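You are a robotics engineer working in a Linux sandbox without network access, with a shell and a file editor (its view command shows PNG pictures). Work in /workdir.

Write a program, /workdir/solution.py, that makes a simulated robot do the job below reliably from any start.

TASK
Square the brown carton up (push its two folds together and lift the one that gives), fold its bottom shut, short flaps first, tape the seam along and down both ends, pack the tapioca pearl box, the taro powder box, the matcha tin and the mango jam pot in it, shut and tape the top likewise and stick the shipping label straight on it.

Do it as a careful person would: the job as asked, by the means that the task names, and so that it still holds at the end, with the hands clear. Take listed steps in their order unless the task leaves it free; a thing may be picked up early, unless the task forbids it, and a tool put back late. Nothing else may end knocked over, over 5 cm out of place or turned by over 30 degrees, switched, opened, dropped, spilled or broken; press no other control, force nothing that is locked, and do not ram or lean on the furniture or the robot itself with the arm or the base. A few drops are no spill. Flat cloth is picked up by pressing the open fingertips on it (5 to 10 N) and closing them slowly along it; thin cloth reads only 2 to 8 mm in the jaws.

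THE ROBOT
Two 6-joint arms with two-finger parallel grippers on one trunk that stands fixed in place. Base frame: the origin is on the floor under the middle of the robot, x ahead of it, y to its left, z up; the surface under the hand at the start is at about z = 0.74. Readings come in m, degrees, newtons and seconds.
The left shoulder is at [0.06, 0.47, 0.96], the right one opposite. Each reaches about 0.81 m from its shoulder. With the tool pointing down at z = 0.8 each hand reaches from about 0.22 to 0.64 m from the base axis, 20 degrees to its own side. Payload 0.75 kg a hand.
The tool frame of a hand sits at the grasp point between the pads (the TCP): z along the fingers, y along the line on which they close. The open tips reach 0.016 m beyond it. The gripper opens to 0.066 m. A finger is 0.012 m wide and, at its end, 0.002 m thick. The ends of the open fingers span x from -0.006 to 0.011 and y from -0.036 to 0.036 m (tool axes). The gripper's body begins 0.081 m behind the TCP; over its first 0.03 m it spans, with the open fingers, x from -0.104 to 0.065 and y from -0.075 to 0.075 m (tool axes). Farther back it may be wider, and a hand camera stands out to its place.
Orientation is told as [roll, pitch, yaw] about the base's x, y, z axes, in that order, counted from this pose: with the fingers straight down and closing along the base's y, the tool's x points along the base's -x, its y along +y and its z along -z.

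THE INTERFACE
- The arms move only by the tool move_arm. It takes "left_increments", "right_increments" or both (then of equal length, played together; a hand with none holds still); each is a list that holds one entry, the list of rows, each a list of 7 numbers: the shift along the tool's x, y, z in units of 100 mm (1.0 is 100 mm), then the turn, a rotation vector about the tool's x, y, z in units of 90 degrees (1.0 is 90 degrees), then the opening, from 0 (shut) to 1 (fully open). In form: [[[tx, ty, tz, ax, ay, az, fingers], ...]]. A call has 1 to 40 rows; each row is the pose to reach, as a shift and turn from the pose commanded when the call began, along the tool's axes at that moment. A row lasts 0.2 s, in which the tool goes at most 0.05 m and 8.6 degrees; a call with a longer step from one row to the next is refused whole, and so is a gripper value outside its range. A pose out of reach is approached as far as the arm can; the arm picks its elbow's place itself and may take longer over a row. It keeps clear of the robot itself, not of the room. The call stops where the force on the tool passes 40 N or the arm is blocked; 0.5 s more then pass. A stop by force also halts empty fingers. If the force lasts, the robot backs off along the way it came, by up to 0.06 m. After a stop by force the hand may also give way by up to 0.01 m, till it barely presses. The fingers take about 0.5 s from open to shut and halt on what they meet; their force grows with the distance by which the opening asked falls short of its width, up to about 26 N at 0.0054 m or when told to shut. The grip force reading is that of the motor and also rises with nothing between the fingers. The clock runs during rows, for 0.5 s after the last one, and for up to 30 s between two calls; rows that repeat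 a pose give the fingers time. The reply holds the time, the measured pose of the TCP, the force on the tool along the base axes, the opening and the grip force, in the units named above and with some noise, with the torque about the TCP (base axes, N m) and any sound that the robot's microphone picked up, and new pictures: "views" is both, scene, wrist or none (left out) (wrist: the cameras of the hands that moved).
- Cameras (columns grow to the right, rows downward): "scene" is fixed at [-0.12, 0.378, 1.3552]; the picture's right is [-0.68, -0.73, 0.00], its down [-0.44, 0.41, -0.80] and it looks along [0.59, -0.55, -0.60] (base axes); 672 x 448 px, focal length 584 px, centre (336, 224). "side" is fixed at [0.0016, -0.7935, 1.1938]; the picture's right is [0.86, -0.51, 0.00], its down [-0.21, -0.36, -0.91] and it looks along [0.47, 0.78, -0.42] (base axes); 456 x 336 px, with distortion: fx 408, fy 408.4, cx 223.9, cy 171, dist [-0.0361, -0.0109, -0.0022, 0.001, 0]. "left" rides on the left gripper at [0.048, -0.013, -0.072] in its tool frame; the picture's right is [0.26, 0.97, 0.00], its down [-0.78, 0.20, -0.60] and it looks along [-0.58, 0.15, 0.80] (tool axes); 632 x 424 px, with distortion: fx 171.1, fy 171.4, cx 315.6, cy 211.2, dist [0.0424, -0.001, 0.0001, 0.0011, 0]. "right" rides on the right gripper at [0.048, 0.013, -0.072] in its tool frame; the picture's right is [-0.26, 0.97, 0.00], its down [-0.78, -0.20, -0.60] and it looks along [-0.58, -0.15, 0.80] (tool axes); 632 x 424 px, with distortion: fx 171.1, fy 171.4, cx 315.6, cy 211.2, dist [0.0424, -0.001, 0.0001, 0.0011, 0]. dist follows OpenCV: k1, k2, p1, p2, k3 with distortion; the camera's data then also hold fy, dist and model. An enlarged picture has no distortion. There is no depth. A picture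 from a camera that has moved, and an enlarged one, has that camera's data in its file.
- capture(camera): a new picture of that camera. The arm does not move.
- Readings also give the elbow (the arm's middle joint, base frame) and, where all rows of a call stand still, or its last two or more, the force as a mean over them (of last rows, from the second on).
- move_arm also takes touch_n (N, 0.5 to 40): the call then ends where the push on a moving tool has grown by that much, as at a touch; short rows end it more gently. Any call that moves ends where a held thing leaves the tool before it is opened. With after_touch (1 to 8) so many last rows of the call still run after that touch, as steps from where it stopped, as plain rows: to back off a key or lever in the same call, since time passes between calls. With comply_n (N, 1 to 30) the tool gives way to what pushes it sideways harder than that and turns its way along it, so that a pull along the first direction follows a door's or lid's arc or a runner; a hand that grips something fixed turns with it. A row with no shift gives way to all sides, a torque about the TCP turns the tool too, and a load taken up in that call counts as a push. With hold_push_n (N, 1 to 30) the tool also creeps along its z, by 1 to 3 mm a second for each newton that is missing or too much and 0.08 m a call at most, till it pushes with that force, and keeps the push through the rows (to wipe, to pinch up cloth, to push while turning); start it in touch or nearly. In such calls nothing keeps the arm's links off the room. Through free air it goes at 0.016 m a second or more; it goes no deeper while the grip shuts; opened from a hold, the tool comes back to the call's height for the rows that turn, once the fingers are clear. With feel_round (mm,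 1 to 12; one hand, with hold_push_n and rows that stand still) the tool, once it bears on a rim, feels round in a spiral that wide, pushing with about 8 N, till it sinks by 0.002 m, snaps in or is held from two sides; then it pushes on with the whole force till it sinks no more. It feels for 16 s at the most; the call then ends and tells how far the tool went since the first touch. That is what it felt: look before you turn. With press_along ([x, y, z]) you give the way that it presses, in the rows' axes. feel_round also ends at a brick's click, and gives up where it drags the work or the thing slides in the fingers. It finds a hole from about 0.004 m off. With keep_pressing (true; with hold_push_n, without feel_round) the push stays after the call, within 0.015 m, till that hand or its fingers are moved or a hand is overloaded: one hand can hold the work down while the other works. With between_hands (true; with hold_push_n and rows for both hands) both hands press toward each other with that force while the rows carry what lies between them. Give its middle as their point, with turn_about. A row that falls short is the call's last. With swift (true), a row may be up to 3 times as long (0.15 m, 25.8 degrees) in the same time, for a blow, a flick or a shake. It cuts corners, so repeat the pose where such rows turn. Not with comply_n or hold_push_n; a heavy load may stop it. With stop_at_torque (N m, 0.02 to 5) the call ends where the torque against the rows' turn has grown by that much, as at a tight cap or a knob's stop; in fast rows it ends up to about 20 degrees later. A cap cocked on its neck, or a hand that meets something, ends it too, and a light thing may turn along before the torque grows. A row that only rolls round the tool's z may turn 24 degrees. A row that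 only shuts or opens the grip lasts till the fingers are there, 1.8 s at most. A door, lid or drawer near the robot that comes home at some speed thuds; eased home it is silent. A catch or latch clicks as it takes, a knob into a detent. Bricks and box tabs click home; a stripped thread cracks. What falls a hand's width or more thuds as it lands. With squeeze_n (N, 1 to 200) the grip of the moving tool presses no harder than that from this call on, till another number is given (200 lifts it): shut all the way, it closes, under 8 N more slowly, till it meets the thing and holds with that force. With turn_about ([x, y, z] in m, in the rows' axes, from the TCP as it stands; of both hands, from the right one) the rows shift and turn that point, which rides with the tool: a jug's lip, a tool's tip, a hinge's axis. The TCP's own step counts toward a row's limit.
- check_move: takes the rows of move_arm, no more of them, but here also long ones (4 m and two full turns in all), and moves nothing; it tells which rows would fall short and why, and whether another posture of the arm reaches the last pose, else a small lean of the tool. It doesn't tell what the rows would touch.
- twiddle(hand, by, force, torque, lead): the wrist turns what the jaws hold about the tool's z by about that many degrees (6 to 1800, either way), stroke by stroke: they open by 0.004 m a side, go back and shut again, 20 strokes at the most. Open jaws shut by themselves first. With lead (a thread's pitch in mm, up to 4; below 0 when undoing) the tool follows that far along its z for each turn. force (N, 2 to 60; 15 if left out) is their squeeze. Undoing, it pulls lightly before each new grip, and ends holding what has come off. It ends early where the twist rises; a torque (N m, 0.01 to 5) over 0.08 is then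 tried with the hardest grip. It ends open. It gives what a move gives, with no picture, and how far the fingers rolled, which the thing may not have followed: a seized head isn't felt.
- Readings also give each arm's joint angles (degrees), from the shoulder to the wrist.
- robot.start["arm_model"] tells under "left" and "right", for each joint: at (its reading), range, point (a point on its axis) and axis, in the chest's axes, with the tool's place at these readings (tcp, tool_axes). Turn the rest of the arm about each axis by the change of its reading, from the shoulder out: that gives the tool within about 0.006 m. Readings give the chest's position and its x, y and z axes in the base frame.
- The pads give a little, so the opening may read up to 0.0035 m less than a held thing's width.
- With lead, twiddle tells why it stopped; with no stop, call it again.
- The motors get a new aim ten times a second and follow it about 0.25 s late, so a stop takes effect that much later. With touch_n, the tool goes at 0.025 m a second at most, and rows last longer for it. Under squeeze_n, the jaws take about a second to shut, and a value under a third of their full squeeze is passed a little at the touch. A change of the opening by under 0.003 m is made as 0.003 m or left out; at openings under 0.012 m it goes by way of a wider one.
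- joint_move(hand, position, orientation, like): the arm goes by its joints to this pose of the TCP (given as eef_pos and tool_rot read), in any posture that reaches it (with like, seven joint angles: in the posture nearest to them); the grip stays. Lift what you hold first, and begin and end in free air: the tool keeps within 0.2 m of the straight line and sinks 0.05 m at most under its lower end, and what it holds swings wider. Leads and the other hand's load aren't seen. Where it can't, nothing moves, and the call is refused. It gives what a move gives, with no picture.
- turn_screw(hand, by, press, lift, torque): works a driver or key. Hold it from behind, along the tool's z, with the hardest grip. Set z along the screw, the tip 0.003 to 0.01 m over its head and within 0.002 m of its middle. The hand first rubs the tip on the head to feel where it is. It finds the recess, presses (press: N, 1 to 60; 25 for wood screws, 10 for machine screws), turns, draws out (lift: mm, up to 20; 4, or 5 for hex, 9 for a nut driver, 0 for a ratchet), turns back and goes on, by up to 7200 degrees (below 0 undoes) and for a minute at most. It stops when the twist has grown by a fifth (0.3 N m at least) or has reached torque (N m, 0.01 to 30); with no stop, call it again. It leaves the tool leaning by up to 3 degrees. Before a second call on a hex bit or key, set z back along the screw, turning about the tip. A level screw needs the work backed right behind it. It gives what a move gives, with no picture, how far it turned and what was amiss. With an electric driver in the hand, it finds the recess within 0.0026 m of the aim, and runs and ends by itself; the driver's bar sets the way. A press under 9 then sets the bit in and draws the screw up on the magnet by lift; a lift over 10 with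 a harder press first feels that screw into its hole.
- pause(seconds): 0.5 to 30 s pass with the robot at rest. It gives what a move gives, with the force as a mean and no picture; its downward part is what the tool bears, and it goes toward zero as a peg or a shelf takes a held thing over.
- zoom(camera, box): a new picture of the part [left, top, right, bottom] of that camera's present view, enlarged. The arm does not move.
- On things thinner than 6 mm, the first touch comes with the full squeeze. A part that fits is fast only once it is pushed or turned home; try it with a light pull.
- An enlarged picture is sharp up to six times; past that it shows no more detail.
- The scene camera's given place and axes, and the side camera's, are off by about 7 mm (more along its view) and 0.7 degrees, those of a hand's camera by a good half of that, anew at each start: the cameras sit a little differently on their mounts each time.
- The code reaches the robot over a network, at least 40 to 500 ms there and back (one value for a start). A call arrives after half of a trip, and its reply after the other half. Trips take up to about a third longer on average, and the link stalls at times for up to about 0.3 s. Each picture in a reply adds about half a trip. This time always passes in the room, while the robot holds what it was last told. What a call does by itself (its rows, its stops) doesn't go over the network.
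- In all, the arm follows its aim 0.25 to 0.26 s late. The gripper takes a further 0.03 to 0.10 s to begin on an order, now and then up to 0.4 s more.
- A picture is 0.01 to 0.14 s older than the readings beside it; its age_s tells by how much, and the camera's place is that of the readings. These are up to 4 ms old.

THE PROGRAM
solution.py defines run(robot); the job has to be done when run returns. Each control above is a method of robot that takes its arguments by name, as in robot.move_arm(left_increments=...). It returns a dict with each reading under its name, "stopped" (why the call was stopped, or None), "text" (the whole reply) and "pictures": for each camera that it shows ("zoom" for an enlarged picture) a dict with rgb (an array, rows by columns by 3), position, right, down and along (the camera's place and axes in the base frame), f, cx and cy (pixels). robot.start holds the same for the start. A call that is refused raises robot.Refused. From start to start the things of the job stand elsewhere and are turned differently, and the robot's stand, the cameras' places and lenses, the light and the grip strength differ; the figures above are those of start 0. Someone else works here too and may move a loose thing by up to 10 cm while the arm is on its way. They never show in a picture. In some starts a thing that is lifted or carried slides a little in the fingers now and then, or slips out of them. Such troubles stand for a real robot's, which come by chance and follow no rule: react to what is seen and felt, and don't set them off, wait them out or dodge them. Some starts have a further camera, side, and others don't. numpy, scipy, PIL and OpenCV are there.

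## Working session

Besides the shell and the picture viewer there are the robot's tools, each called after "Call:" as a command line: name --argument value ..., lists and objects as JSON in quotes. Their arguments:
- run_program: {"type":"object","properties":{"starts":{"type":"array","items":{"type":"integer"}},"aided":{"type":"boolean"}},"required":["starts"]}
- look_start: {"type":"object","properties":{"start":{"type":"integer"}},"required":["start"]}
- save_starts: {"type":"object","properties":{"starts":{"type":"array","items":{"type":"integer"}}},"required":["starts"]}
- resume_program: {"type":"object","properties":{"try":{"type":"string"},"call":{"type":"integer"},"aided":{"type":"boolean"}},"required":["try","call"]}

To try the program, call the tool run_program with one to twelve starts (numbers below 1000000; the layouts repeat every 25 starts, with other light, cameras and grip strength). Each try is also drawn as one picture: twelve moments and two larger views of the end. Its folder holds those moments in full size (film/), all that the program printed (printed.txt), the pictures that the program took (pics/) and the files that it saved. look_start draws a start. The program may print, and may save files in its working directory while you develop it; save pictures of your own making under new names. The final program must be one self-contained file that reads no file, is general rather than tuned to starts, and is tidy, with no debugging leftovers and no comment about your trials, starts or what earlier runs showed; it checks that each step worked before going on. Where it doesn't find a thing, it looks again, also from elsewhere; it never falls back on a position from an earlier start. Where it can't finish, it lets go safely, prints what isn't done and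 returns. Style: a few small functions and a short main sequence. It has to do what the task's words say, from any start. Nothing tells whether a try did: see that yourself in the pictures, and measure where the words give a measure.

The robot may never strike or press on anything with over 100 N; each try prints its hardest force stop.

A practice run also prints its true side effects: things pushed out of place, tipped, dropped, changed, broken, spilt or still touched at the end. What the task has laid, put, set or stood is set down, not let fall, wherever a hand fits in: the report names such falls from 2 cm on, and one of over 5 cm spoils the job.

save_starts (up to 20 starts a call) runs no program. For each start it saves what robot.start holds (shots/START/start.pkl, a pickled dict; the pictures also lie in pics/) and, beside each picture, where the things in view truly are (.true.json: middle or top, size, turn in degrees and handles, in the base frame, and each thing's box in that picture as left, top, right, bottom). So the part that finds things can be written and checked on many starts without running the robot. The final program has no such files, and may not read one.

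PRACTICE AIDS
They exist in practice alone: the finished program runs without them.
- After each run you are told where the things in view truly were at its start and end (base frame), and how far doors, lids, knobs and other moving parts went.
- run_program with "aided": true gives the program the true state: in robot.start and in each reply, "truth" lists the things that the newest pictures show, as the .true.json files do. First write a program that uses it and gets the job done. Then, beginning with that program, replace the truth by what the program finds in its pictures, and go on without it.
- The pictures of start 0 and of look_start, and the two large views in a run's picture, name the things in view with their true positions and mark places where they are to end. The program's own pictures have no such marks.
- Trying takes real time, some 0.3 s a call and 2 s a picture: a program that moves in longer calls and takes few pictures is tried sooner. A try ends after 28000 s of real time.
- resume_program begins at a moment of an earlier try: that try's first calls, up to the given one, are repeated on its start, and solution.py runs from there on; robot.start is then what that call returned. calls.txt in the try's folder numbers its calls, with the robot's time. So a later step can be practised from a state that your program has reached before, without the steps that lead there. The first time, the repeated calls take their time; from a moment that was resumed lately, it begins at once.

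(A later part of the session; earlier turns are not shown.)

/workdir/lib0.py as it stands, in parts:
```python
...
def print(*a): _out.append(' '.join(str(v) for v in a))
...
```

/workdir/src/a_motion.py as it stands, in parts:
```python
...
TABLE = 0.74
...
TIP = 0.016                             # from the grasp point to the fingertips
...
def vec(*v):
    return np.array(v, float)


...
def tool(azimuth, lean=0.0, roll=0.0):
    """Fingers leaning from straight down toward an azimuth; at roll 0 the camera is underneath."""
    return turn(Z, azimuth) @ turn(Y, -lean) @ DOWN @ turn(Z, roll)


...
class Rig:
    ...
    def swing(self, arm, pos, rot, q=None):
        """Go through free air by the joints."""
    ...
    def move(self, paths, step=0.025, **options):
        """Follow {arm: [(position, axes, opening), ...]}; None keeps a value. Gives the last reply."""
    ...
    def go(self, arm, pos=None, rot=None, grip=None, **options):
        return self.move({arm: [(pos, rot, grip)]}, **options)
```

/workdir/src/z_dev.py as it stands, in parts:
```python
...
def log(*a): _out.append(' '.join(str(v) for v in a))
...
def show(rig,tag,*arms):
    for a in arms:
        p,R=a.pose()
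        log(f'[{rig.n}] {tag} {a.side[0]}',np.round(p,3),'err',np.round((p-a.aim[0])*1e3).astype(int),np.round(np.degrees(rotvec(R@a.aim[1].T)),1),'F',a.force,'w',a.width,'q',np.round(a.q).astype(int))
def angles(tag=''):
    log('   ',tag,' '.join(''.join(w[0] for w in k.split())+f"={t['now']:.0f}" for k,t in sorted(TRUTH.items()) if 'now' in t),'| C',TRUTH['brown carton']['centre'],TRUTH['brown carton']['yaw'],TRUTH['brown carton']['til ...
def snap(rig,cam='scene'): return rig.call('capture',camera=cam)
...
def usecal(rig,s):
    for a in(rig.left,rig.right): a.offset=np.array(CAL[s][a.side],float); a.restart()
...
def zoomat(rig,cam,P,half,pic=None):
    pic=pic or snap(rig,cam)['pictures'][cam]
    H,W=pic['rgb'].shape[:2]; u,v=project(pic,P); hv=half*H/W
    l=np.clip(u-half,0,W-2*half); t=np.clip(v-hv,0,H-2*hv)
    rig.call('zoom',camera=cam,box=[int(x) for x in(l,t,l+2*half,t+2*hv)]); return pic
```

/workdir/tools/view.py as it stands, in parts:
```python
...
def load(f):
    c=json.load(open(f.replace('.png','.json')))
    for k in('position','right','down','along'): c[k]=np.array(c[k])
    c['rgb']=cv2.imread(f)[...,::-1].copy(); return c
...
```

```bash
cd /workdir && ls src exp tools && cat src/a_motion.py
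```

```text
exp:
e1.py
e2.py
e3.py
e4.py

src:
a_motion.py
b_camera.py
z_dev.py

tools:
calib1.py
calib2.py
dev.py
last.sh
mk.sh
mont.py
sag.py
tab.py
view.py
import cv2
import numpy as np
from scipy.ndimage import map_coordinates
from scipy.optimize import least_squares
from scipy.spatial.transform import Rotation

X, Y, Z = np.eye(3)
TABLE = 0.74
DOWN = np.diag([-1.0, 1.0, -1.0])       # fingers straight down, closing along y
TIP = 0.016                             # from the grasp point to the fingertips


class Failed(Exception):
    """A step did not work."""


# ---------------------------------------------------------------- geometry

def vec(*v):
    return np.array(v, float)


def unit(v):
    return np.asarray(v, float) / np.linalg.norm(v)


def wrap(degrees, period=360):
    return (degrees + period / 2) % period - period / 2


def turn(axis, degrees):
    a = np.radians(degrees)
    k = np.array([[0, -axis[2], axis[1]], [axis[2], 0, -axis[0]], [-axis[1], axis[0], 0]])
    return np.eye(3) + np.sin(a) * k + (1 - np.cos(a)) * k @ k


def rotvec(rot):
    return Rotation.from_matrix(rot).as_rotvec()


def rotmat(v):
    return Rotation.from_rotvec(v).as_matrix()


def heading(v):
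    return np.degrees(np.arctan2(v[1], v[0]))


def level(azimuth):
    return turn(Z, azimuth)[:, 0]


def tool(azimuth, lean=0.0, roll=0.0):
    """Fingers leaning from straight down toward an azimuth; at roll 0 the camera is underneath."""
    return turn(Z, azimuth) @ turn(Y, -lean) @ DOWN @ turn(Z, roll)


# ---------------------------------------------------------------- arms

SHOULDER = {'left': vec(0.06, 0.47, 0.96), 'right': vec(0.06, -0.47, 0.96)}
UPPER, KINK, FORE, HAND = 0.3059, 11.31, 0.3, 0.1997
LIMITS = np.array([[-175, 175], [-104, 70], [2, 178], [-175, 175], [-105, 126], [-175, 175]])
FLANGE = np.array([[0, 0, 1], [0, 1, 0], [-1, 0, 0.0]])
DROOP = vec(0, 0.15, 0.09, 0.2, 0.2, 0)             # degrees per N m of the arm's weight
STIFFNESS = vec(1.2, 5.5, 5.5, 1.2, 1.2, 0.15)       # N m per degree
FRICTION = vec(0.14, 0.8, 0.5, 0.3, 0.3, 0.2)       # degrees by which a joint stops short


def chain(side, q):
    """Forward kinematics: points and axes of the joints, and the tool's position and axes."""
    s = -1 if side == 'left' else 1
    waist = turn(Z, s * q[0])
    elbow = SHOULDER[side] + UPPER * (waist @ turn(Y, q[1] + KINK))[:, 2]
    fore = waist @ turn(Y, q[1] + q[2] - 90) @ turn(X, s * q[3])
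    wrist = elbow + FORE * fore[:, 0]
    hand = fore @ turn(Y, q[4]) @ turn(X, s * q[5])
    points = np.array([SHOULDER[side], SHOULDER[side], elbow, wrist, wrist, wrist])
    axes = np.array([s * Z, waist[:, 1], waist[:, 1], s * fore[:, 0], fore[:, 1], s * hand[:, 0]])
    return points, axes, wrist + HAND * hand[:, 0], hand @ FLANGE


def postures(side, pos, rot):
    """Inverse kinematics: both wrist postures, with the arm stretched if the pose is too far."""
    s = -1 if side == 'left' else 1
    w = pos - HAND * rot[:, 2] - SHOULDER[side]
    d = np.clip(np.linalg.norm(w), 0.02, UPPER + FORE)
    lift = np.arccos(min(1, (UPPER ** 2 + d * d - FORE ** 2) / (2 * UPPER * d)))
    q1 = np.degrees(np.arctan2(np.hypot(w[0], w[1]), w[2]) - lift) - KINK
    q2 = np.degrees(np.arccos(min(1, (d * d - UPPER ** 2 - FORE ** 2) / (2 * UPPER * FORE)))) + KINK
    m = (turn(Z, heading(w)) @ turn(Y, q1 + q2 - 90)).T @ rot @ FLANGE.T
    q3, q4, q5 = np.degrees([np.arctan2(m[1, 0], -m[2, 0]), np.arccos(np.clip(m[0, 0], -1, 1)),
                             np.arctan2(m[0, 1], m[0, 2])])
    return [vec(s * heading(w), q1, q2, s * q3, q4, s * q5),
            vec(s * heading(w), q1, q2, wrap(s * q3 + 180), -q4, wrap(s * q5 + 180))]


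def margin(q):
    """Degrees left to the nearest end of a joint's range."""
    return min((q - LIMITS[:, 0]).min(), (LIMITS[:, 1] - q).min())


def weight_torques(side, q):
    points, axes, _, rot = chain(side, q)
    shoulder, elbow, wrist = points[1:4]
    masses = [(0.8, 0.3 * shoulder + 0.7 * elbow, 1), (0.73, 0.38 * elbow + 0.62 * wrist, 2),
              (0.87, wrist + 0.1 * rot[:, 2] - 0.017 * rot[:, 0], 5)]
    return sum((np.cross(c - points, -9.8 * m * Z) * axes).sum(1) * (np.arange(6) <= last)
               for m, c, last in masses)


class Arm:
    """One arm. Its poses are true poses: the joints' offsets, droop and friction are allowed for."""

    def __init__(self, side, reading):
        self.side = side
        self.offset = np.zeros(6)           # true minus read joint angles
        self.mount = np.zeros(6)            # true minus given camera pose, in the tool's axes
        self.slack = np.zeros(6)            # the way in which each joint moved last
        self.push = np.zeros(3)             # the force that the fingertips are to exert
        self.read(reading)
        self.grip = 1.0
        self.restart()

    def read(self, reading):
        self.q = np.delete(reading[self.side + '_joint angles'], 2)
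        self.width = reading[self.side + '_width']
        self.force = np.array(reading[self.side + '_wrist_force'])

    def pose(self):
        return chain(self.side, self.q + self.offset)[2:]

    def restart(self):
        """Go on from where the arm is."""
        self.aim = self.pose()
        self.aim_q = self.q + self.offset
        self.sent = self.command(self.aim_q)

    def command(self, q):
        points, axes, pos, rot = chain(self.side, q)
        torques = (np.cross(pos + TIP * rot[:, 2] - points, self.push) * axes).sum(1)
        motor = (q - self.offset - DROOP * weight_torques(self.side, q) + FRICTION * self.slack
                 + torques / STIFFNESS)
        return chain(self.side, motor)[2:]

    def advance(self, pos, rot, q=None):
        """Make a pose the aim and give the command that leads there."""
        if q is None:
            q = min(postures(self.side, pos, rot), key=lambda p: np.abs(wrap(p - self.aim_q)).sum())
        self.slack = np.clip(self.slack + wrap(q - self.aim_q) / 0.4, -1, 1)
        self.aim, self.aim_q = (pos, rot), q
        return self.command(q)


class Rig:
    """The robot: moves its arms and takes pictures."""

    def __init__(self, robot):
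        self.robot = robot
        self.left, self.right = Arm('left', robot.start), Arm('right', robot.start)

    def call(self, name, **arguments):
        reply = getattr(self.robot, name)(**arguments)
        if 'left_width' in reply:
            self.left.read(reply)
            self.right.read(reply)
        return reply

    def swing(self, arm, pos, rot, q=None):
        """Go through free air by the joints."""
        if q is None:
            q = min(postures(arm.side, pos, rot), key=lambda p: abs(p[3]) + 1000 * (margin(p) < 0))
        arm.sent = arm.advance(pos, rot, q)
        angles = Rotation.from_matrix(arm.sent[1] @ DOWN).as_euler('xyz', degrees=True)
        return self.call('joint_move', hand=arm.side, position=arm.sent[0].tolist(),
                         orientation=angles.tolist(), like=np.insert(q, 2, 0).tolist())

    def move(self, paths, step=0.025, **options):
        """Follow {arm: [(position, axes, opening), ...]}; None keeps a value. Gives the last reply."""
        rows = {arm: [] for arm in paths}
        for goals in zip(*paths.values()):
            legs = []
            for arm, (pos, rot, grip) in zip(paths, goals):
                shift = 0 * X if pos is None else pos - arm.aim[0]
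                spin = 0 * X if rot is None else rotvec(rot @ arm.aim[1].T)
                arm.grip = arm.grip if grip is None else grip
                legs.append((arm, *arm.aim, shift, spin))
            count = int(np.ceil(max(0.5, *(max(np.linalg.norm(shift), 0.25 * np.linalg.norm(spin)) / step
                                           for *_, shift, spin in legs))))
            for arm, pos, rot, shift, spin in legs:
                for t in np.arange(1, count + 1) / count:
                    rows[arm].append((*arm.advance(pos + t * shift, rotmat(t * spin) @ rot), arm.grip))
        for first in range(0, len(rows[arm]), 40):
            increments = {}
            for arm in rows:
                pos, rot = arm.sent
                part = rows[arm][first:first + 40]
                increments[arm.side + '_increments'] = [[
                    [*(rot.T @ (p - pos) * 10).tolist(), *(rotvec(rot.T @ r) * 2 / np.pi).tolist(), float(g)]
                    for p, r, g in part]]
                arm.sent = part[-1][:2]
            reply = self.call('move_arm', **increments, **options)
            if reply['stopped']:
                for arm in rows:
                    arm.restart()
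                break
        return reply

    def go(self, arm, pos=None, rot=None, grip=None, **options):
        return self.move({arm: [(pos, rot, grip)]}, **options)
```

```bash
cd /workdir && cat src/b_camera.py src/z_dev.py exp/e3.py tools/mk.sh tools/last.sh tools/dev.py tools/mont.py; cat shots/9/pics/000_scene.true.json
```

```text
# ---------------------------------------------------------------- cameras

def project(cam, points):
    d = np.asarray(points) - cam['position']
    depth = np.maximum(d @ cam['along'], 1e-3)
    x, y = d @ cam['right'] / depth, d @ cam['down'] / depth
    if 'dist' in cam:
        k1, k2, p1, p2, _ = cam['dist']
        r2 = np.minimum(x * x + y * y, 8)
        scale = 1 + k1 * r2 + k2 * r2 * r2
        x, y = (x * scale + 2 * p1 * x * y + p2 * (r2 + 2 * x * x),
                y * scale + p1 * (r2 + 2 * y * y) + 2 * p2 * x * y)
    return np.stack([cam['f'] * x + cam['cx'], cam.get('fy', cam['f']) * y + cam['cy']], -1)


# ---- DEV
import pickle, traceback, os
np.set_printoptions(precision=4, suppress=True, linewidth=200)
LOG=[]; _out=[]; TRUTH={}; STATES={}
def log(*a): _out.append(' '.join(str(v) for v in a))
_call=Rig.call
def _note(r):
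    for t in r.get('truth') or []: TRUTH[t['name'].replace('brown carton ','')]=t
def _devcall(self,name,**k):
    r=_call(self,name,**k); _note(r); self.n=getattr(self,'n',0)+1
    LOG.append(dict(n=self.n,name=name,args=k,reply={a:b for a,b in r.items() if a!='pictures'},arms={a.side:dict(a.__dict__) for a in(self.left,self.right)}))
    if r.get('stopped'): log(f'[{self.n}] STOP',r['stopped'][:150])
    for l in r['text'].split('\n'):
        if ':' not in l or any(w in l for w in('sound','heard','short','held','left the')):
            if name not in('zoom','capture') and l!=r.get('stopped'): log(f'[{self.n}] TEXT',l[:200])
    return r
Rig.call=_devcall
def show(rig,tag,*arms):
    for a in arms:
        p,R=a.pose()
        log(f'[{rig.n}] {tag} {a.side[0]}',np.round(p,3),'err',np.round((p-a.aim[0])*1e3).astype(int),np.round(np.degrees(rotvec(R@a.aim[1].T)),1),'F',a.force,'w',a.width,'q',np.round(a.q).astype(int))
def angles(tag=''):
    log('   ',tag,' '.join(''.join(w[0] for w in k.split())+f"={t['now']:.0f}" for k,t in sorted(TRUTH.items()) if 'now' in t),'| C',TRUTH['brown carton']['centre'],TRUTH['brown carton']['yaw'],TRUTH['brown carton']['tilt'])
def snap(rig,cam='scene'): return rig.call('capture',camera=cam)
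def resume(rig,run,n):
    L=[e for e in pickle.load(open(f'/workdir/runs/{run}/log.pkl','rb')) if e['n']<=n]
    for a in(rig.left,rig.right): a.__dict__.update(L[-1]['arms'][a.side])
    for e in L: _note(e['reply'])
    LOG.extend(L); rig.n=n
CAL={9:dict(right=[-0.5,0.2,0.2,1.7,-0.3,-0.8],left=[0.9,0.6,-0.5,-3,0.2,3]),3:dict(right=[0,0,.7,.7,-1.5,-4.3],left=[.6,.9,-.6,-3.1,.9,.2])}
def usecal(rig,s):
    for a in(rig.left,rig.right): a.offset=np.array(CAL[s][a.side],float); a.restart()
def run(robot):
    rig=Rig(robot); rig.n=0; _note(robot.start)
    try: main(rig)
    except Exception: log(traceback.format_exc())
    finally:
        pickle.dump(LOG,open('log.pkl','wb')); open('out.txt','w').write('\n'.join(_out)+'\n')
def zoomat(rig,cam,P,half,pic=None):
    pic=pic or snap(rig,cam)['pictures'][cam]
    H,W=pic['rgb'].shape[:2]; u,v=project(pic,P); hv=half*H/W
    l=np.clip(u-half,0,W-2*half); t=np.clip(v-hv,0,H-2*hv)
    rig.call('zoom',camera=cam,box=[int(x) for x in(l,t,l+2*half,t+2*hv)]); return pic
def main(rig):
    usecal(rig,9); L,R=rig.left,rig.right
    c=vec(*TRUTH['brown carton']['centre']); c[2]=TABLE
    lf=c+.12*Y; hinge=c-.12*Y; rf=hinge-.172*Y
    RL=tool(-90,14); RR=tool(90,5)
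    tip=lambda p,Rm:p-Rm[:,2]*TIP
    rig.swing(L,tip(lf+.025*Y+.1*Z,RL),RL); rig.swing(R,tip(rf-.025*Y+.1*Z,RR),RR)
    rig.move({L:[(tip(lf+.02*Y+.001*Z,RL),None,1)],R:[(tip(rf-.02*Y+.003*Z,RR),None,1)]},step=.012); show(rig,'down',L,R)
    rig.move({L:[(tip(lf+.005*Y+.001*Z,RL),None,1)],R:[(tip(rf-.004*Y+.003*Z,RR),None,1)]},step=.004); show(rig,'in',L,R)
    snap(rig)
    for f in(7,14,21):
        L.push=-f*Y; R.push=f*Y
        rig.move({L:[(None,None,1)]*2,R:[(None,None,1)]*2})
    p0=L.aim[0]
    for h in(.01,.02,.04,.06,.09,.12,.15):
        rig.go(L,p0+h*Z-Y*(.41-np.sqrt(.41**2-h*h)),step=.005); show(rig,f'lift{h}',L,R); angles()
        if TRUTH['left wall']['now']>5: break
    snap(rig)
#!/bin/bash
cd /workdir; cat src/[a-y]_*.py src/z_dev.py "$@" > solution.py; python3 -m py_compile solution.py
#!/bin/bash
# prints out.txt of the last run and makes a montage of its pictures
cd /workdir; d=$(ls -dt runs/*/ | head -1); echo $d; cat $d/out.txt
f=$(ls $d/pics/*.png | grep -v '/000_'); [ -n "$f" ] && python3 tools/mont.py tmp/m1.png ${1:-3} ${2:-0.9} $f
import sys,glob,pickle,json
src=''.join(open(f).read() for f in sorted(glob.glob('/workdir/src/[a-y]_*.py')))
exec(compile(src,'src','exec'))
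np.set_printoptions(precision=3, suppress=True, linewidth=200)
def getlog(run): return pickle.load(open(f'/workdir/runs/{run}/log.pkl','rb'))
def loadpic(f):
    c=json.load(open(f.replace('.png','.json')))
    for k in('position','right','down','along'): c[k]=np.array(c[k])
    c['rgb']=cv2.imread(f)[...,::-1].copy(); return c
import sys, numpy as np
from PIL import Image, ImageDraw
def mont(files, out, cols=3, scale=1.0, labels=None):
    ims=[Image.open(f).convert('RGB') if isinstance(f,str) else Image.fromarray(f) for f in files]
    w=int(max(i.width for i in ims)*scale); h=int(max(i.height for i in ims)*scale)
    rows=(len(ims)+cols-1)//cols
    M=Image.new('RGB',(w*cols,h*rows))
    for k,i in enumerate(ims):
        i=i.resize((int(i.width*scale),int(i.height*scale)),Image.LANCZOS)
        d=ImageDraw.Draw(i)
        lab=labels[k] if labels else (files[k][-40:] if isinstance(files[k],str) else str(k))
        d.rectangle([0,0,6*len(lab)+4,12],fill=(0,0,0)); d.text((2,0),lab,fill=(255,255,0))
        M.paste(i,((k%cols)*w,(k//cols)*h))
    M.save(out)
if __name__=='__main__':
    mont(sys.argv[4:],sys.argv[1],int(sys.argv[2]),float(sys.argv[3]))
{"time_s": 0.0, "things": [{"name": "brown carton", "centre": [0.39, -0.105, 0.742], "size": [0.24, 0.101, 0.004], "yaw": -90.0, "tilt": 0, "foot_top_z": [0.74, 0.743]}, {"name": "tapioca pearl box", "centre": [0.25, 0.088, 0.76], "size": [0.095, 0.052, 0.04], "yaw": -162.0, "tilt": 0, "foot_top_z": [0.74, 0.78], "box": [111, 155, 181, 213]}, {"name": "brown carton inside", "top": [0.345, -0.105, 0.828], "size": [0.228, 0.158], "yaw": -90.0}, {"name": "taro powder box", "centre": [0.399, 0.269, 0.758], "size": [0.085, 0.05, 0.036], "yaw": 6.0, "tilt": 0, "foot_top_z": [0.74, 0.776], "box": [172, 84, 225, 126]}, {"name": "matcha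 tin", "centre": [0.445, 0.09, 0.76], "size": [0.054, 0.054, 0.041], "yaw": -90.0, "tilt": 0, "foot_top_z": [0.74, 0.781], "box": [237, 131, 269, 166]}, {"name": "mango jam pot", "centre": [0.379, 0.181, 0.76], "size": [0.054, 0.054, 0.041], "yaw": -120.0, "tilt": 0, "foot_top_z": [0.74, 0.781], "box": [186, 114, 218, 148]}, {"name": "shipping label", "centre": [0.555, 0.14, 0.815], "size": [0.076, 0.114, 0.0], "yaw": -90.0, "tilt": 0, "foot_top_z": [0.814, 0.816], "box": [260, 74, 334, 112]}, {"name": "brown carton left bottom flap", "centre": [0.3, -0.07, 0.749], "handles": [[0.265, -0.097, 0.75]], "moves": "turns", "axis": [0.0, -1.0, 0.03], "pivot": [0.343, -0.07, 0.749], "now": 0.0, "shut_open": [90.0, 0.0], "box": [165, 199, 250, 285]}, {"name": "brown carton front bottom flap", "centre": [0.296, -0.105, 0.742], "handles": [[0.261, -0.066, 0.742]], "moves": "turns", "axis": [0.0, 1.0, 0.0], "pivot": [0.339, -0.105, 0.742], "now": 0.0, "shut_open": [90.0, 0.0], "box": [163, 217, 248, 325]}, {"name": "brown carton left wall", "centre": [0.39, -0.07, 0.749], "moves": "turns", "axis": [-1.0, 0.0, 0.0], "pivot": [0.39, -0.155, 0.75], "now": 2.0, "shut_open": [90.0, 0.0], "box": [214, 181, 307, 264]}, {"name": "label feeder", "centre": [0.581, 0.14, 0.777], "size": [0.12, 0.118, 0.075], "yaw": -90.0, "tilt": 0, "foot_top_z": [0.74, 0.815], "box": [270, 67, 352, 146]}, {"name": "brown carton back bottom flap", "centre": [0.296, -0.275, 0.752], "handles": [[0.261, -0.314, 0.752]], "moves": "turns", "axis": [0.0, -1.0, 0.0], "pivot": [0.339, -0.275, 0.752], "now": 0.0, "shut_open": [90.0, 0.0], "box": [194, 267, 315, 424]}, {"name": "brown carton left top flap", "centre": [0.48, -0.07, 0.749], "handles": [[0.515, -0.07, 0.749]], "moves": "turns", "axis": [0.0, 1.0, -0.03],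 "pivot": [0.437, -0.07, 0.749], "now": 0.0, "shut_open": [90.0, 0.0], "box": [267, 167, 355, 243]}, {"name": "brown carton back wall", "centre": [0.39, -0.275, 0.752], "moves": "turns", "axis": [-1.0, 0.0, 0.0], "pivot": [0.39, -0.395, 0.75], "now": 178.0, "shut_open": [90.0, 0.0], "box": [248, 243, 387, 397]}, {"name": "brown carton front top flap", "centre": [0.484, -0.105, 0.742], "handles": [[0.519, -0.105, 0.742]], "moves": "turns", "axis": [0.0, -1.0, 0.0], "pivot": [0.441, -0.105, 0.742], "now": 0.0, "shut_open": [90.0, 0.0], "box": [309, 168, 357, 244]}, {"name": "brown carton right bottom flap", "centre": [0.3, -0.31, 0.745], "handles": [[0.265, -0.283, 0.744]], "moves": "turns", "axis": [0.0, 1.0, -0.03], "pivot": [0.343, -0.31, 0.745], "now": -0.0, "shut_open": [90.0, 0.0], "box": [256, 396, 316, 424]}]}
```

```bash
cd /workdir && cat exp/e4.py; ls runs; ls runs/011_start9 runs/011_start9/film; cat runs/011_start9/out.txt; python3 - <<'E'
import pickle
L=pickle.load(open('runs/011_start9/log.pkl','rb'))
for t in L[-1]['reply']['truth']: print({k:v for k,v in t.items() if k!='box'})
E
```

```text
def main(rig):
    usecal(rig,9); L,R=rig.left,rig.right
    c=vec(*TRUTH['brown carton']['centre']); c[2]=TABLE
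    lf=c+.12*Y; hinge=c-.12*Y; rf=hinge-.172*Y
    RR=tool(20,10,90)
    rig.swing(R,rf+vec(-.16,0,.1),tool(0,10)); rig.go(R,rf+vec(-.16,0,.03))
    p=zoomat(rig,'right',rf+vec(-.06,0,.01),53)
    rig.go(R,rf+vec(-.10,-.04,.1),tool(70,10)); rig.go(R,rf+vec(-.10,-.04,.025))
    p=zoomat(rig,'right',rf+vec(-.06,0,.01),53)
    rig.go(R,rf+vec(-.05,-.03,.1),tool(90,15)); rig.go(R,rf+vec(-.05,-.03,.025))
    p=zoomat(rig,'right',rf+vec(-.05,0,.01),53)
    rig.go(R,rf+vec(-.05,-.03,.15))
    rig.swing(L,lf+vec(-.05,.02,.1),tool(-80,15)); rig.go(L,lf+vec(-.05,.02,.025))
    p=zoomat(rig,'left',lf+vec(-.05,0,.005),53)
003_start5
004_start0
004_start7
004_start8
005_start9
006_start3
006_start9
007_start9
008_start9
009_start9
010_start9
011_start9
runs/011_start9:
calls.txt
film
film.png
log.pkl
out.txt
pics
printed.txt
solution.py

runs/011_start9/film:
00_0s.png
01_5s.png
02_5s.png
03_10s.png
04_16s.png
05_16s.png
06_21s.png
07_21s.png
08_28s.png
09_29s.png
10_29s.png
11_29s.png
[3] down l [0.388 0.042 0.756] err [-2  3 -1] [ 0.3  0.4 -0.1] F [-3.1  2.8  2. ] w 0.066 q [ 48  46  79  16  45 -52]
[3] down r [ 0.388 -0.418  0.758] err [-2  0 -1] [ 0.1  0.4 -0. ] F [0.7 0.6 2.5] w 0.066 q [  6  23 125   8  32 -92]
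[4] in l [0.39  0.024 0.758] err [0 1 1] [-0.  -0.1 -0.1] F [-4.   3.9  0.9] w 0.066 q [ 49  48  75  15  47 -50]
[4] in r [ 0.389 -0.403  0.757] err [-1 -1 -2] [ 0.1  0.2 -0.5] F [-2.5 -0.5  1. ] w 0.066 q [  9  23 124   8  32 -88]
[9] lift0.01 l [ 0.351 -0.025  0.782] err [-39 -49  16] [-4.  -1.5 -4.4] F [ 2.1 -2.7 -2.4] w 0.066 q [ 55  47  73  16  46 -50]
[9] lift0.01 r [ 0.382 -0.366  0.758] err [-8 36 -1] [ 1.  -0.   3.6] F [-1.9  0.3  0.5] w 0.066 q [ 15  23 124  10  32 -88]
     bbf=0 btf=0 bw=178 fbf=0 ftf=0 lbf=0 ltf=0 lw=2 rbf=-0 rtf=-0 rw=2 | C [0.376, -0.07, 0.742] -88.0 0
[10] lift0.02 l [ 0.352 -0.026  0.792] err [-38 -49  16] [-4.3 -1.9 -4.3] F [ 3.4 -3.6 -2.3] w 0.066 q [ 55  46  73  16  46 -49]
[10] lift0.02 r [ 0.382 -0.366  0.757] err [-8 36 -2] [1.  0.1 3.6] F [-1.6 -0.9  1.9] w 0.066 q [ 15  24 124  10  32 -88]
     bbf=0 btf=0 bw=178 fbf=0 ftf=0 lbf=0 ltf=0 lw=2 rbf=-0 rtf=-0 rw=2 | C [0.375, -0.07, 0.742] -88.0 0
[11] lift0.04 l [ 0.349 -0.025  0.809] err [-41 -47  12] [-3.9 -1.3 -4.6] F [-0.2 -1.  -3.3] w 0.066 q [ 55  44  72  16  49 -49]
[11] lift0.04 r [ 0.383 -0.366  0.758] err [-7 36 -1] [ 1.  -0.   3.6] F [-2.  -0.8  0.9] w 0.066 q [ 15  24 124  10  32 -88]
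     bbf=0 btf=0 bw=178 fbf=0 ftf=0 lbf=0 ltf=0 lw=2 rbf=-0 rtf=-0 rw=2 | C [0.375, -0.07, 0.742] -88.0 0
[12] lift0.06 l [ 0.349 -0.027  0.829] err [-41 -46  12] [-4.  -1.2 -4.5] F [ 1.1 -1.  -2.6] w 0.066 q [ 56  42  71  16  52 -48]
[12] lift0.06 r [ 0.383 -0.366  0.758] err [-7 36 -1] [ 1.  -0.   3.6] F [-1.   0.   0.9] w 0.066 q [ 15  24 124  10  32 -88]
     bbf=0 btf=0 bw=178 fbf=0 ftf=0 lbf=0 ltf=0 lw=2 rbf=-0 rtf=-0 rw=2 | C [0.375, -0.07, 0.742] -88.0 0
[13] lift0.09 l [ 0.347 -0.032  0.859] err [-43 -46  13] [-3.9 -1.1 -4.6] F [ 1.8 -3.7 -2. ] w 0.066 q [ 56  41  68  15  57 -46]
[13] lift0.09 r [ 0.383 -0.366  0.758] err [-7 36 -1] [ 1.  -0.   3.6] F [-1.8 -0.1 -0.2] w 0.066 q [ 15  24 124  10  32 -88]
     bbf=0 btf=0 bw=178 fbf=0 ftf=0 lbf=0 ltf=0 lw=2 rbf=-0 rtf=-0 rw=2 | C [0.375, -0.07, 0.742] -88.0 0
[14] lift0.12 l [ 0.344 -0.038  0.888] err [-46 -44  11] [-3.9 -1.  -4.7] F [-0.1 -1.4 -3.4] w 0.066 q [ 57  40  64  14  61 -44]
[14] lift0.12 r [ 0.383 -0.366  0.758] err [-7 37 -1] [ 1.1 -0.   3.5] F [-1.   0.2  0.8] w 0.066 q [ 15  24 124  10  32 -88]
     bbf=0 btf=0 bw=178 fbf=0 ftf=0 lbf=0 ltf=0 lw=2 rbf=-0 rtf=-0 rw=2 | C [0.375, -0.07, 0.742] -88.0 0
[15] lift0.15 l [ 0.343 -0.05   0.924] err [-47 -45  17] [-4.8 -1.1 -5.1] F [-3.2  5.7 -0.9] w 0.066 q [ 57  40  58  14  67 -43]
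[15] lift0.15 r [ 0.384 -0.366  0.758] err [-6 37 -1] [ 1.1 -0.1  3.5] F [-0.3 -0.5  0.9] w 0.066 q [ 15  24 124  10  32 -88]
     bbf=0 btf=0 bw=178 fbf=0 ftf=0 lbf=0 ltf=0 lw=2 rbf=-0 rtf=-0 rw=2 | C [0.375, -0.07, 0.742] -88.0 0
{'name': 'brown carton', 'centre': [0.375, -0.07, 0.742], 'size': [0.24, 0.101, 0.004], 'yaw': -88.0, 'tilt': 0, 'foot_top_z': [0.74, 0.743]}
{'name': 'tapioca pearl box', 'centre': [0.25, 0.088, 0.76], 'size': [0.095, 0.052, 0.04], 'yaw': -162.0, 'tilt': 0, 'foot_top_z': [0.74, 0.78]}
{'name': 'brown carton inside', 'top': [0.331, -0.071, 0.828], 'size': [0.228, 0.158], 'yaw': -88.0}
{'name': 'taro powder box', 'centre': [0.399, 0.269, 0.758], 'size': [0.085, 0.05, 0.036], 'yaw': 6.0, 'tilt': 0, 'foot_top_z': [0.74, 0.776]}
{'name': 'matcha tin', 'centre': [0.445, 0.09, 0.76], 'size': [0.054, 0.054, 0.041], 'yaw': -90.0, 'tilt': 0, 'foot_top_z': [0.74, 0.781]}
{'name': 'mango jam pot', 'centre': [0.379, 0.181, 0.76], 'size': [0.054, 0.054, 0.041], 'yaw': -120.0, 'tilt': 0, 'foot_top_z': [0.74, 0.781]}
{'name': 'shipping label', 'centre': [0.555, 0.14, 0.815], 'size': [0.076, 0.114, 0.0], 'yaw': -90.0, 'tilt': 0, 'foot_top_z': [0.814, 0.816]}
{'name': 'brown carton right wall', 'centre': [0.382, -0.275, 0.745], 'moves': 'turns', 'axis': [-1.0, -0.03, 0.0], 'pivot': [0.379, -0.19, 0.743], 'now': 2.0, 'shut_open': [90.0, 0.0]}
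{'name': 'brown carton back wall', 'centre': [0.381, -0.24, 0.752], 'moves': 'turns', 'axis': [-1.0, -0.03, 0.0], 'pivot': [0.385, -0.36, 0.75], 'now': 178.0, 'shut_open': [90.0, 0.0]}
{'name': 'brown carton right bottom flap', 'centre': [0.292, -0.278, 0.745], 'handles': [[0.257, -0.252, 0.744]], 'moves': 'turns', 'axis': [-0.03, 1.0, -0.03], 'pivot': [0.335, -0.276, 0.745], 'now': -0.0, 'shut_open': [90.0, 0.0]}
{'name': 'brown carton right top flap', 'centre': [0.472, -0.272, 0.745], 'handles': [[0.507, -0.271, 0.745]], 'moves': 'turns', 'axis': [0.03, -1.0, 0.03], 'pivot': [0.429, -0.273, 0.745], 'now': -0.0, 'shut_open': [90.0, 0.0]}
{'name': 'red tape gun', 'centre': [0.414, -0.516, 0.769], 'size': [0.307, 0.125, 0.058], 'yaw': 10.0, 'tilt': 0, 'foot_top_z': [0.74, 0.798], 'handles': [[0.325, -0.549, 0.769]]}
{'name': 'brown carton back bottom flap', 'centre': [0.287, -0.243, 0.752], 'handles': [[0.254, -0.283, 0.752]], 'moves': 'turns', 'axis': [0.03, -1.0, 0.0], 'pivot': [0.33, -0.241, 0.752], 'now': 0.0, 'shut_open': [90.0, 0.0]}
{'name': 'brown carton back top flap', 'centre': [0.475, -0.236, 0.752], 'handles': [[0.509, -0.235, 0.752]], 'moves': 'turns', 'axis': [-0.03, 1.0, 0.0], 'pivot': [0.432, -0.238, 0.752], 'now': 0.0, 'shut_open': [90.0, 0.0]}
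{'name': 'brown carton left wall', 'centre': [0.374, -0.035, 0.749], 'moves': 'turns', 'axis': [-1.0, -0.03, 0.0], 'pivot': [0.377, -0.12, 0.75], 'now': 2.0, 'shut_open': [90.0, 0.0]}
{'name': 'brown carton left bottom flap', 'centre': [0.284, -0.038, 0.749], 'handles': [[0.25, -0.066, 0.75]], 'moves': 'turns', 'axis': [0.03, -1.0, 0.03], 'pivot': [0.327, -0.036, 0.749], 'now': 0.0, 'shut_open': [90.0, 0.0]}
```

View /workdir/start0/pics/000_scene.png

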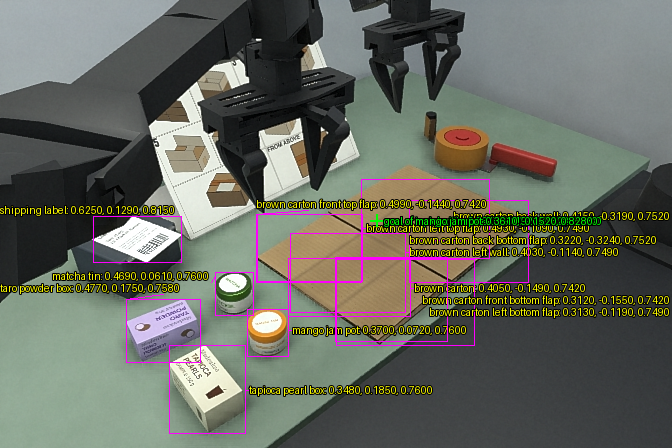

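```bash
cd /workdir && cat > exp/e5.py <<'E'
def main(rig):
    usecal(rig,9); L,R=rig.left,rig.right
    c=vec(*TRUTH['brown carton']['centre']); c[2]=TABLE
    lf=c+.12*Y; hinge=c-.12*Y; rf=hinge-.172*Y
    RL=tool(-90,30,90); RR=tool(90,3)
    lo=RL[:,1]*(-np.sign(RL[2,1]))*.033
    tip=lambda p,Rm:p-Rm[:,2]*TIP
    rig.swing(L,tip(lf+.02*Y+.08*Z,RL)-lo,RL); rig.swing(R,tip(rf-.025*Y+.1*Z,RR),RR)
    rig.move({L:[(tip(lf+.015*Y+.002*Z,RL)-lo,None,1)],R:[(tip(rf-.02*Y+.003*Z,RR),None,1)]},step=.012); show(rig,'down',L,R)
    L.push=-4*Z
    rig.move({L:[(tip(lf+.001*Y+.001*Z,RL)-lo,None,1)],R:[(tip(rf-.004*Y+.003*Z,RR),None,1)]},step=.004); show(rig,'in',L,R)
    zoomat(rig,'left',lf,60)
    for f in(7,14,20):
        L.push=-f*Y-5*Z; R.push=f*Y
        rig.move({L:[(None,None,1)]*2,R:[(None,None,1)]*2}); show(rig,f'f{f}',L,R); snap(rig); angles()
    p0=R.aim[0]
    for h in(.005,.01,.02,.03,.04,.06):
        rig.go(R,p0+h*Z+Y*(.17-np.sqrt(.17**2-h*h)),step=.004); show(rig,f'lift{h}',L,R); angles()
    snap(rig)
E
tools/mk.sh exp/e5.py
```

```text
(no output)
```

Call:
run_program --starts '[9]' --aided true

```text
start 9: the program ran to its end; ended at 28 s after 19 calls; force stops 0; side effects: parcel is still touched; parcel back is still touched; picture: runs/012_start9/film.png
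truly, at the start (base frame, m): brown carton middle [0.39, -0.105, 0.742], turned -90.0 degrees; tapioca pearl box middle [0.25, 0.088, 0.76], turned -162.0 degrees; brown carton inside top [0.345, -0.105, 0.828], turned -90.0 degrees; taro powder box middle [0.399, 0.269, 0.758], turned 6.0 degrees; matcha tin middle [0.445, 0.09, 0.76], turned -90.0 degrees; mango jam pot middle [0.379, 0.181, 0.76], turned -120.0 degrees; shipping label middle [0.555, 0.14, 0.815], turned -90.0 degrees; brown carton left bottom flap middle [0.3, -0.07, 0.749], turned to 0.0 degrees (shut 90.0, open 0.0); brown carton front bottom flap middle [0.296, -0.105, 0.742], turned to 0.0 degrees (shut 90.0, open 0.0); brown carton left wall middle [0.39, -0.07, 0.749], turned to 2.0 degrees (shut 90.0, open 0.0); label feeder middle [0.581, 0.14, 0.777], turned -90.0 degrees; brown carton back bottom flap middle [0.296, -0.275, 0.752], turned to 0.0 degrees (shut 90.0, open 0.0); brown carton left top flap middle [0.48, -0.07, 0.749], turned to 0.0 degrees (shut 90.0, open 0.0); brown carton back wall middle [0.39, -0.275, 0.752], turned to 178.0 degrees (shut 90.0, open 0.0); brown carton front top flap middle [0.484, -0.105, 0.742], turned to 0.0 degrees (shut 90.0, open 0.0); brown carton right bottom flap middle [0.3, -0.31, 0.745], turned to -0.0 degrees (shut 90.0, open 0.0)
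truly, at the end (base frame, m): brown carton middle [0.389, -0.101, 0.761], turned -90.0 degrees; tapioca pearl box middle [0.25, 0.088, 0.76], turned -162.0 degrees; brown carton inside top [0.344, -0.088, 0.846], turned -90.0 degrees; taro powder box middle [0.399, 0.269, 0.758], turned 6.0 degrees; matcha tin middle [0.445, 0.09, 0.76], turned -90.0 degrees; mango jam pot middle [0.379, 0.181, 0.76], turned -120.0 degrees; shipping label middle [0.555, 0.14, 0.815], turned -90.0 degrees; brown carton left wall middle [0.389, -0.066, 0.762], turned to 2.0 degrees (shut 90.0, open 0.0); brown carton right wall middle [0.391, -0.304, 0.796], turned to 2.0 degrees (shut 90.0, open 0.0); brown carton left top flap middle [0.479, -0.065, 0.763], turned to 0.0 degrees (shut 90.0, open 0.0); brown carton left bottom flap middle [0.299, -0.066, 0.761], turned to 0.0 degrees (shut 90.0, open 0.0); brown carton back wall middle [0.39, -0.268, 0.797], turned to 178.0 degrees (shut 90.0, open 0.0); brown carton right top flap middle [0.481, -0.303, 0.796], turned to 0.1 degrees (shut 90.0, open 0.0); brown carton right bottom flap middle [0.301, -0.304, 0.795], turned to -0.0 degrees (shut 90.0, open 0.0); brown carton front top flap middle [0.483, -0.101, 0.761], turned to 0.1 degrees (shut 90.0, open 0.0); brown carton front bottom flap middle [0.295, -0.102, 0.76], turned to 0.3 degrees (shut 90.0, open 0.0)
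truly, parts that move: brown carton left bottom flap turns from 90 (shut) to 0 (open) degrees: 0 at the start, 0 to 0 on the way, 0 at the end; brown carton front bottom flap turns from 90 (shut) to 0 (open) degrees: 0 at the start, 0 to 0.3 on the way, 0.3 at the end; brown carton left wall turns from 90 (shut) to 0 (open) degrees: 2 at the start, 2 to 2 on the way, 2 at the end; brown carton back bottom flap turns from 90 (shut) to 0 (open) degrees: 0 at the start, 0 to 0 on the way, 0 at the end; brown carton left top flap turns from 90 (shut) to 0 (open) degrees: 0 at the start, 0 to 0 on the way, 0 at the end; brown carton back wall turns from 90 (shut) to 0 (open) degrees: 178 at the start, 178 to 178 on the way, 178 at the end; brown carton front top flap turns from 90 (shut) to 0 (open) degrees: 0 at the start, 0 to 0.1 on the way, 0.1 at the end; brown carton right bottom flap turns from 90 (shut) to 0 (open) degrees: -0 at the start, -0 to -0 on the way, -0 at the end
```

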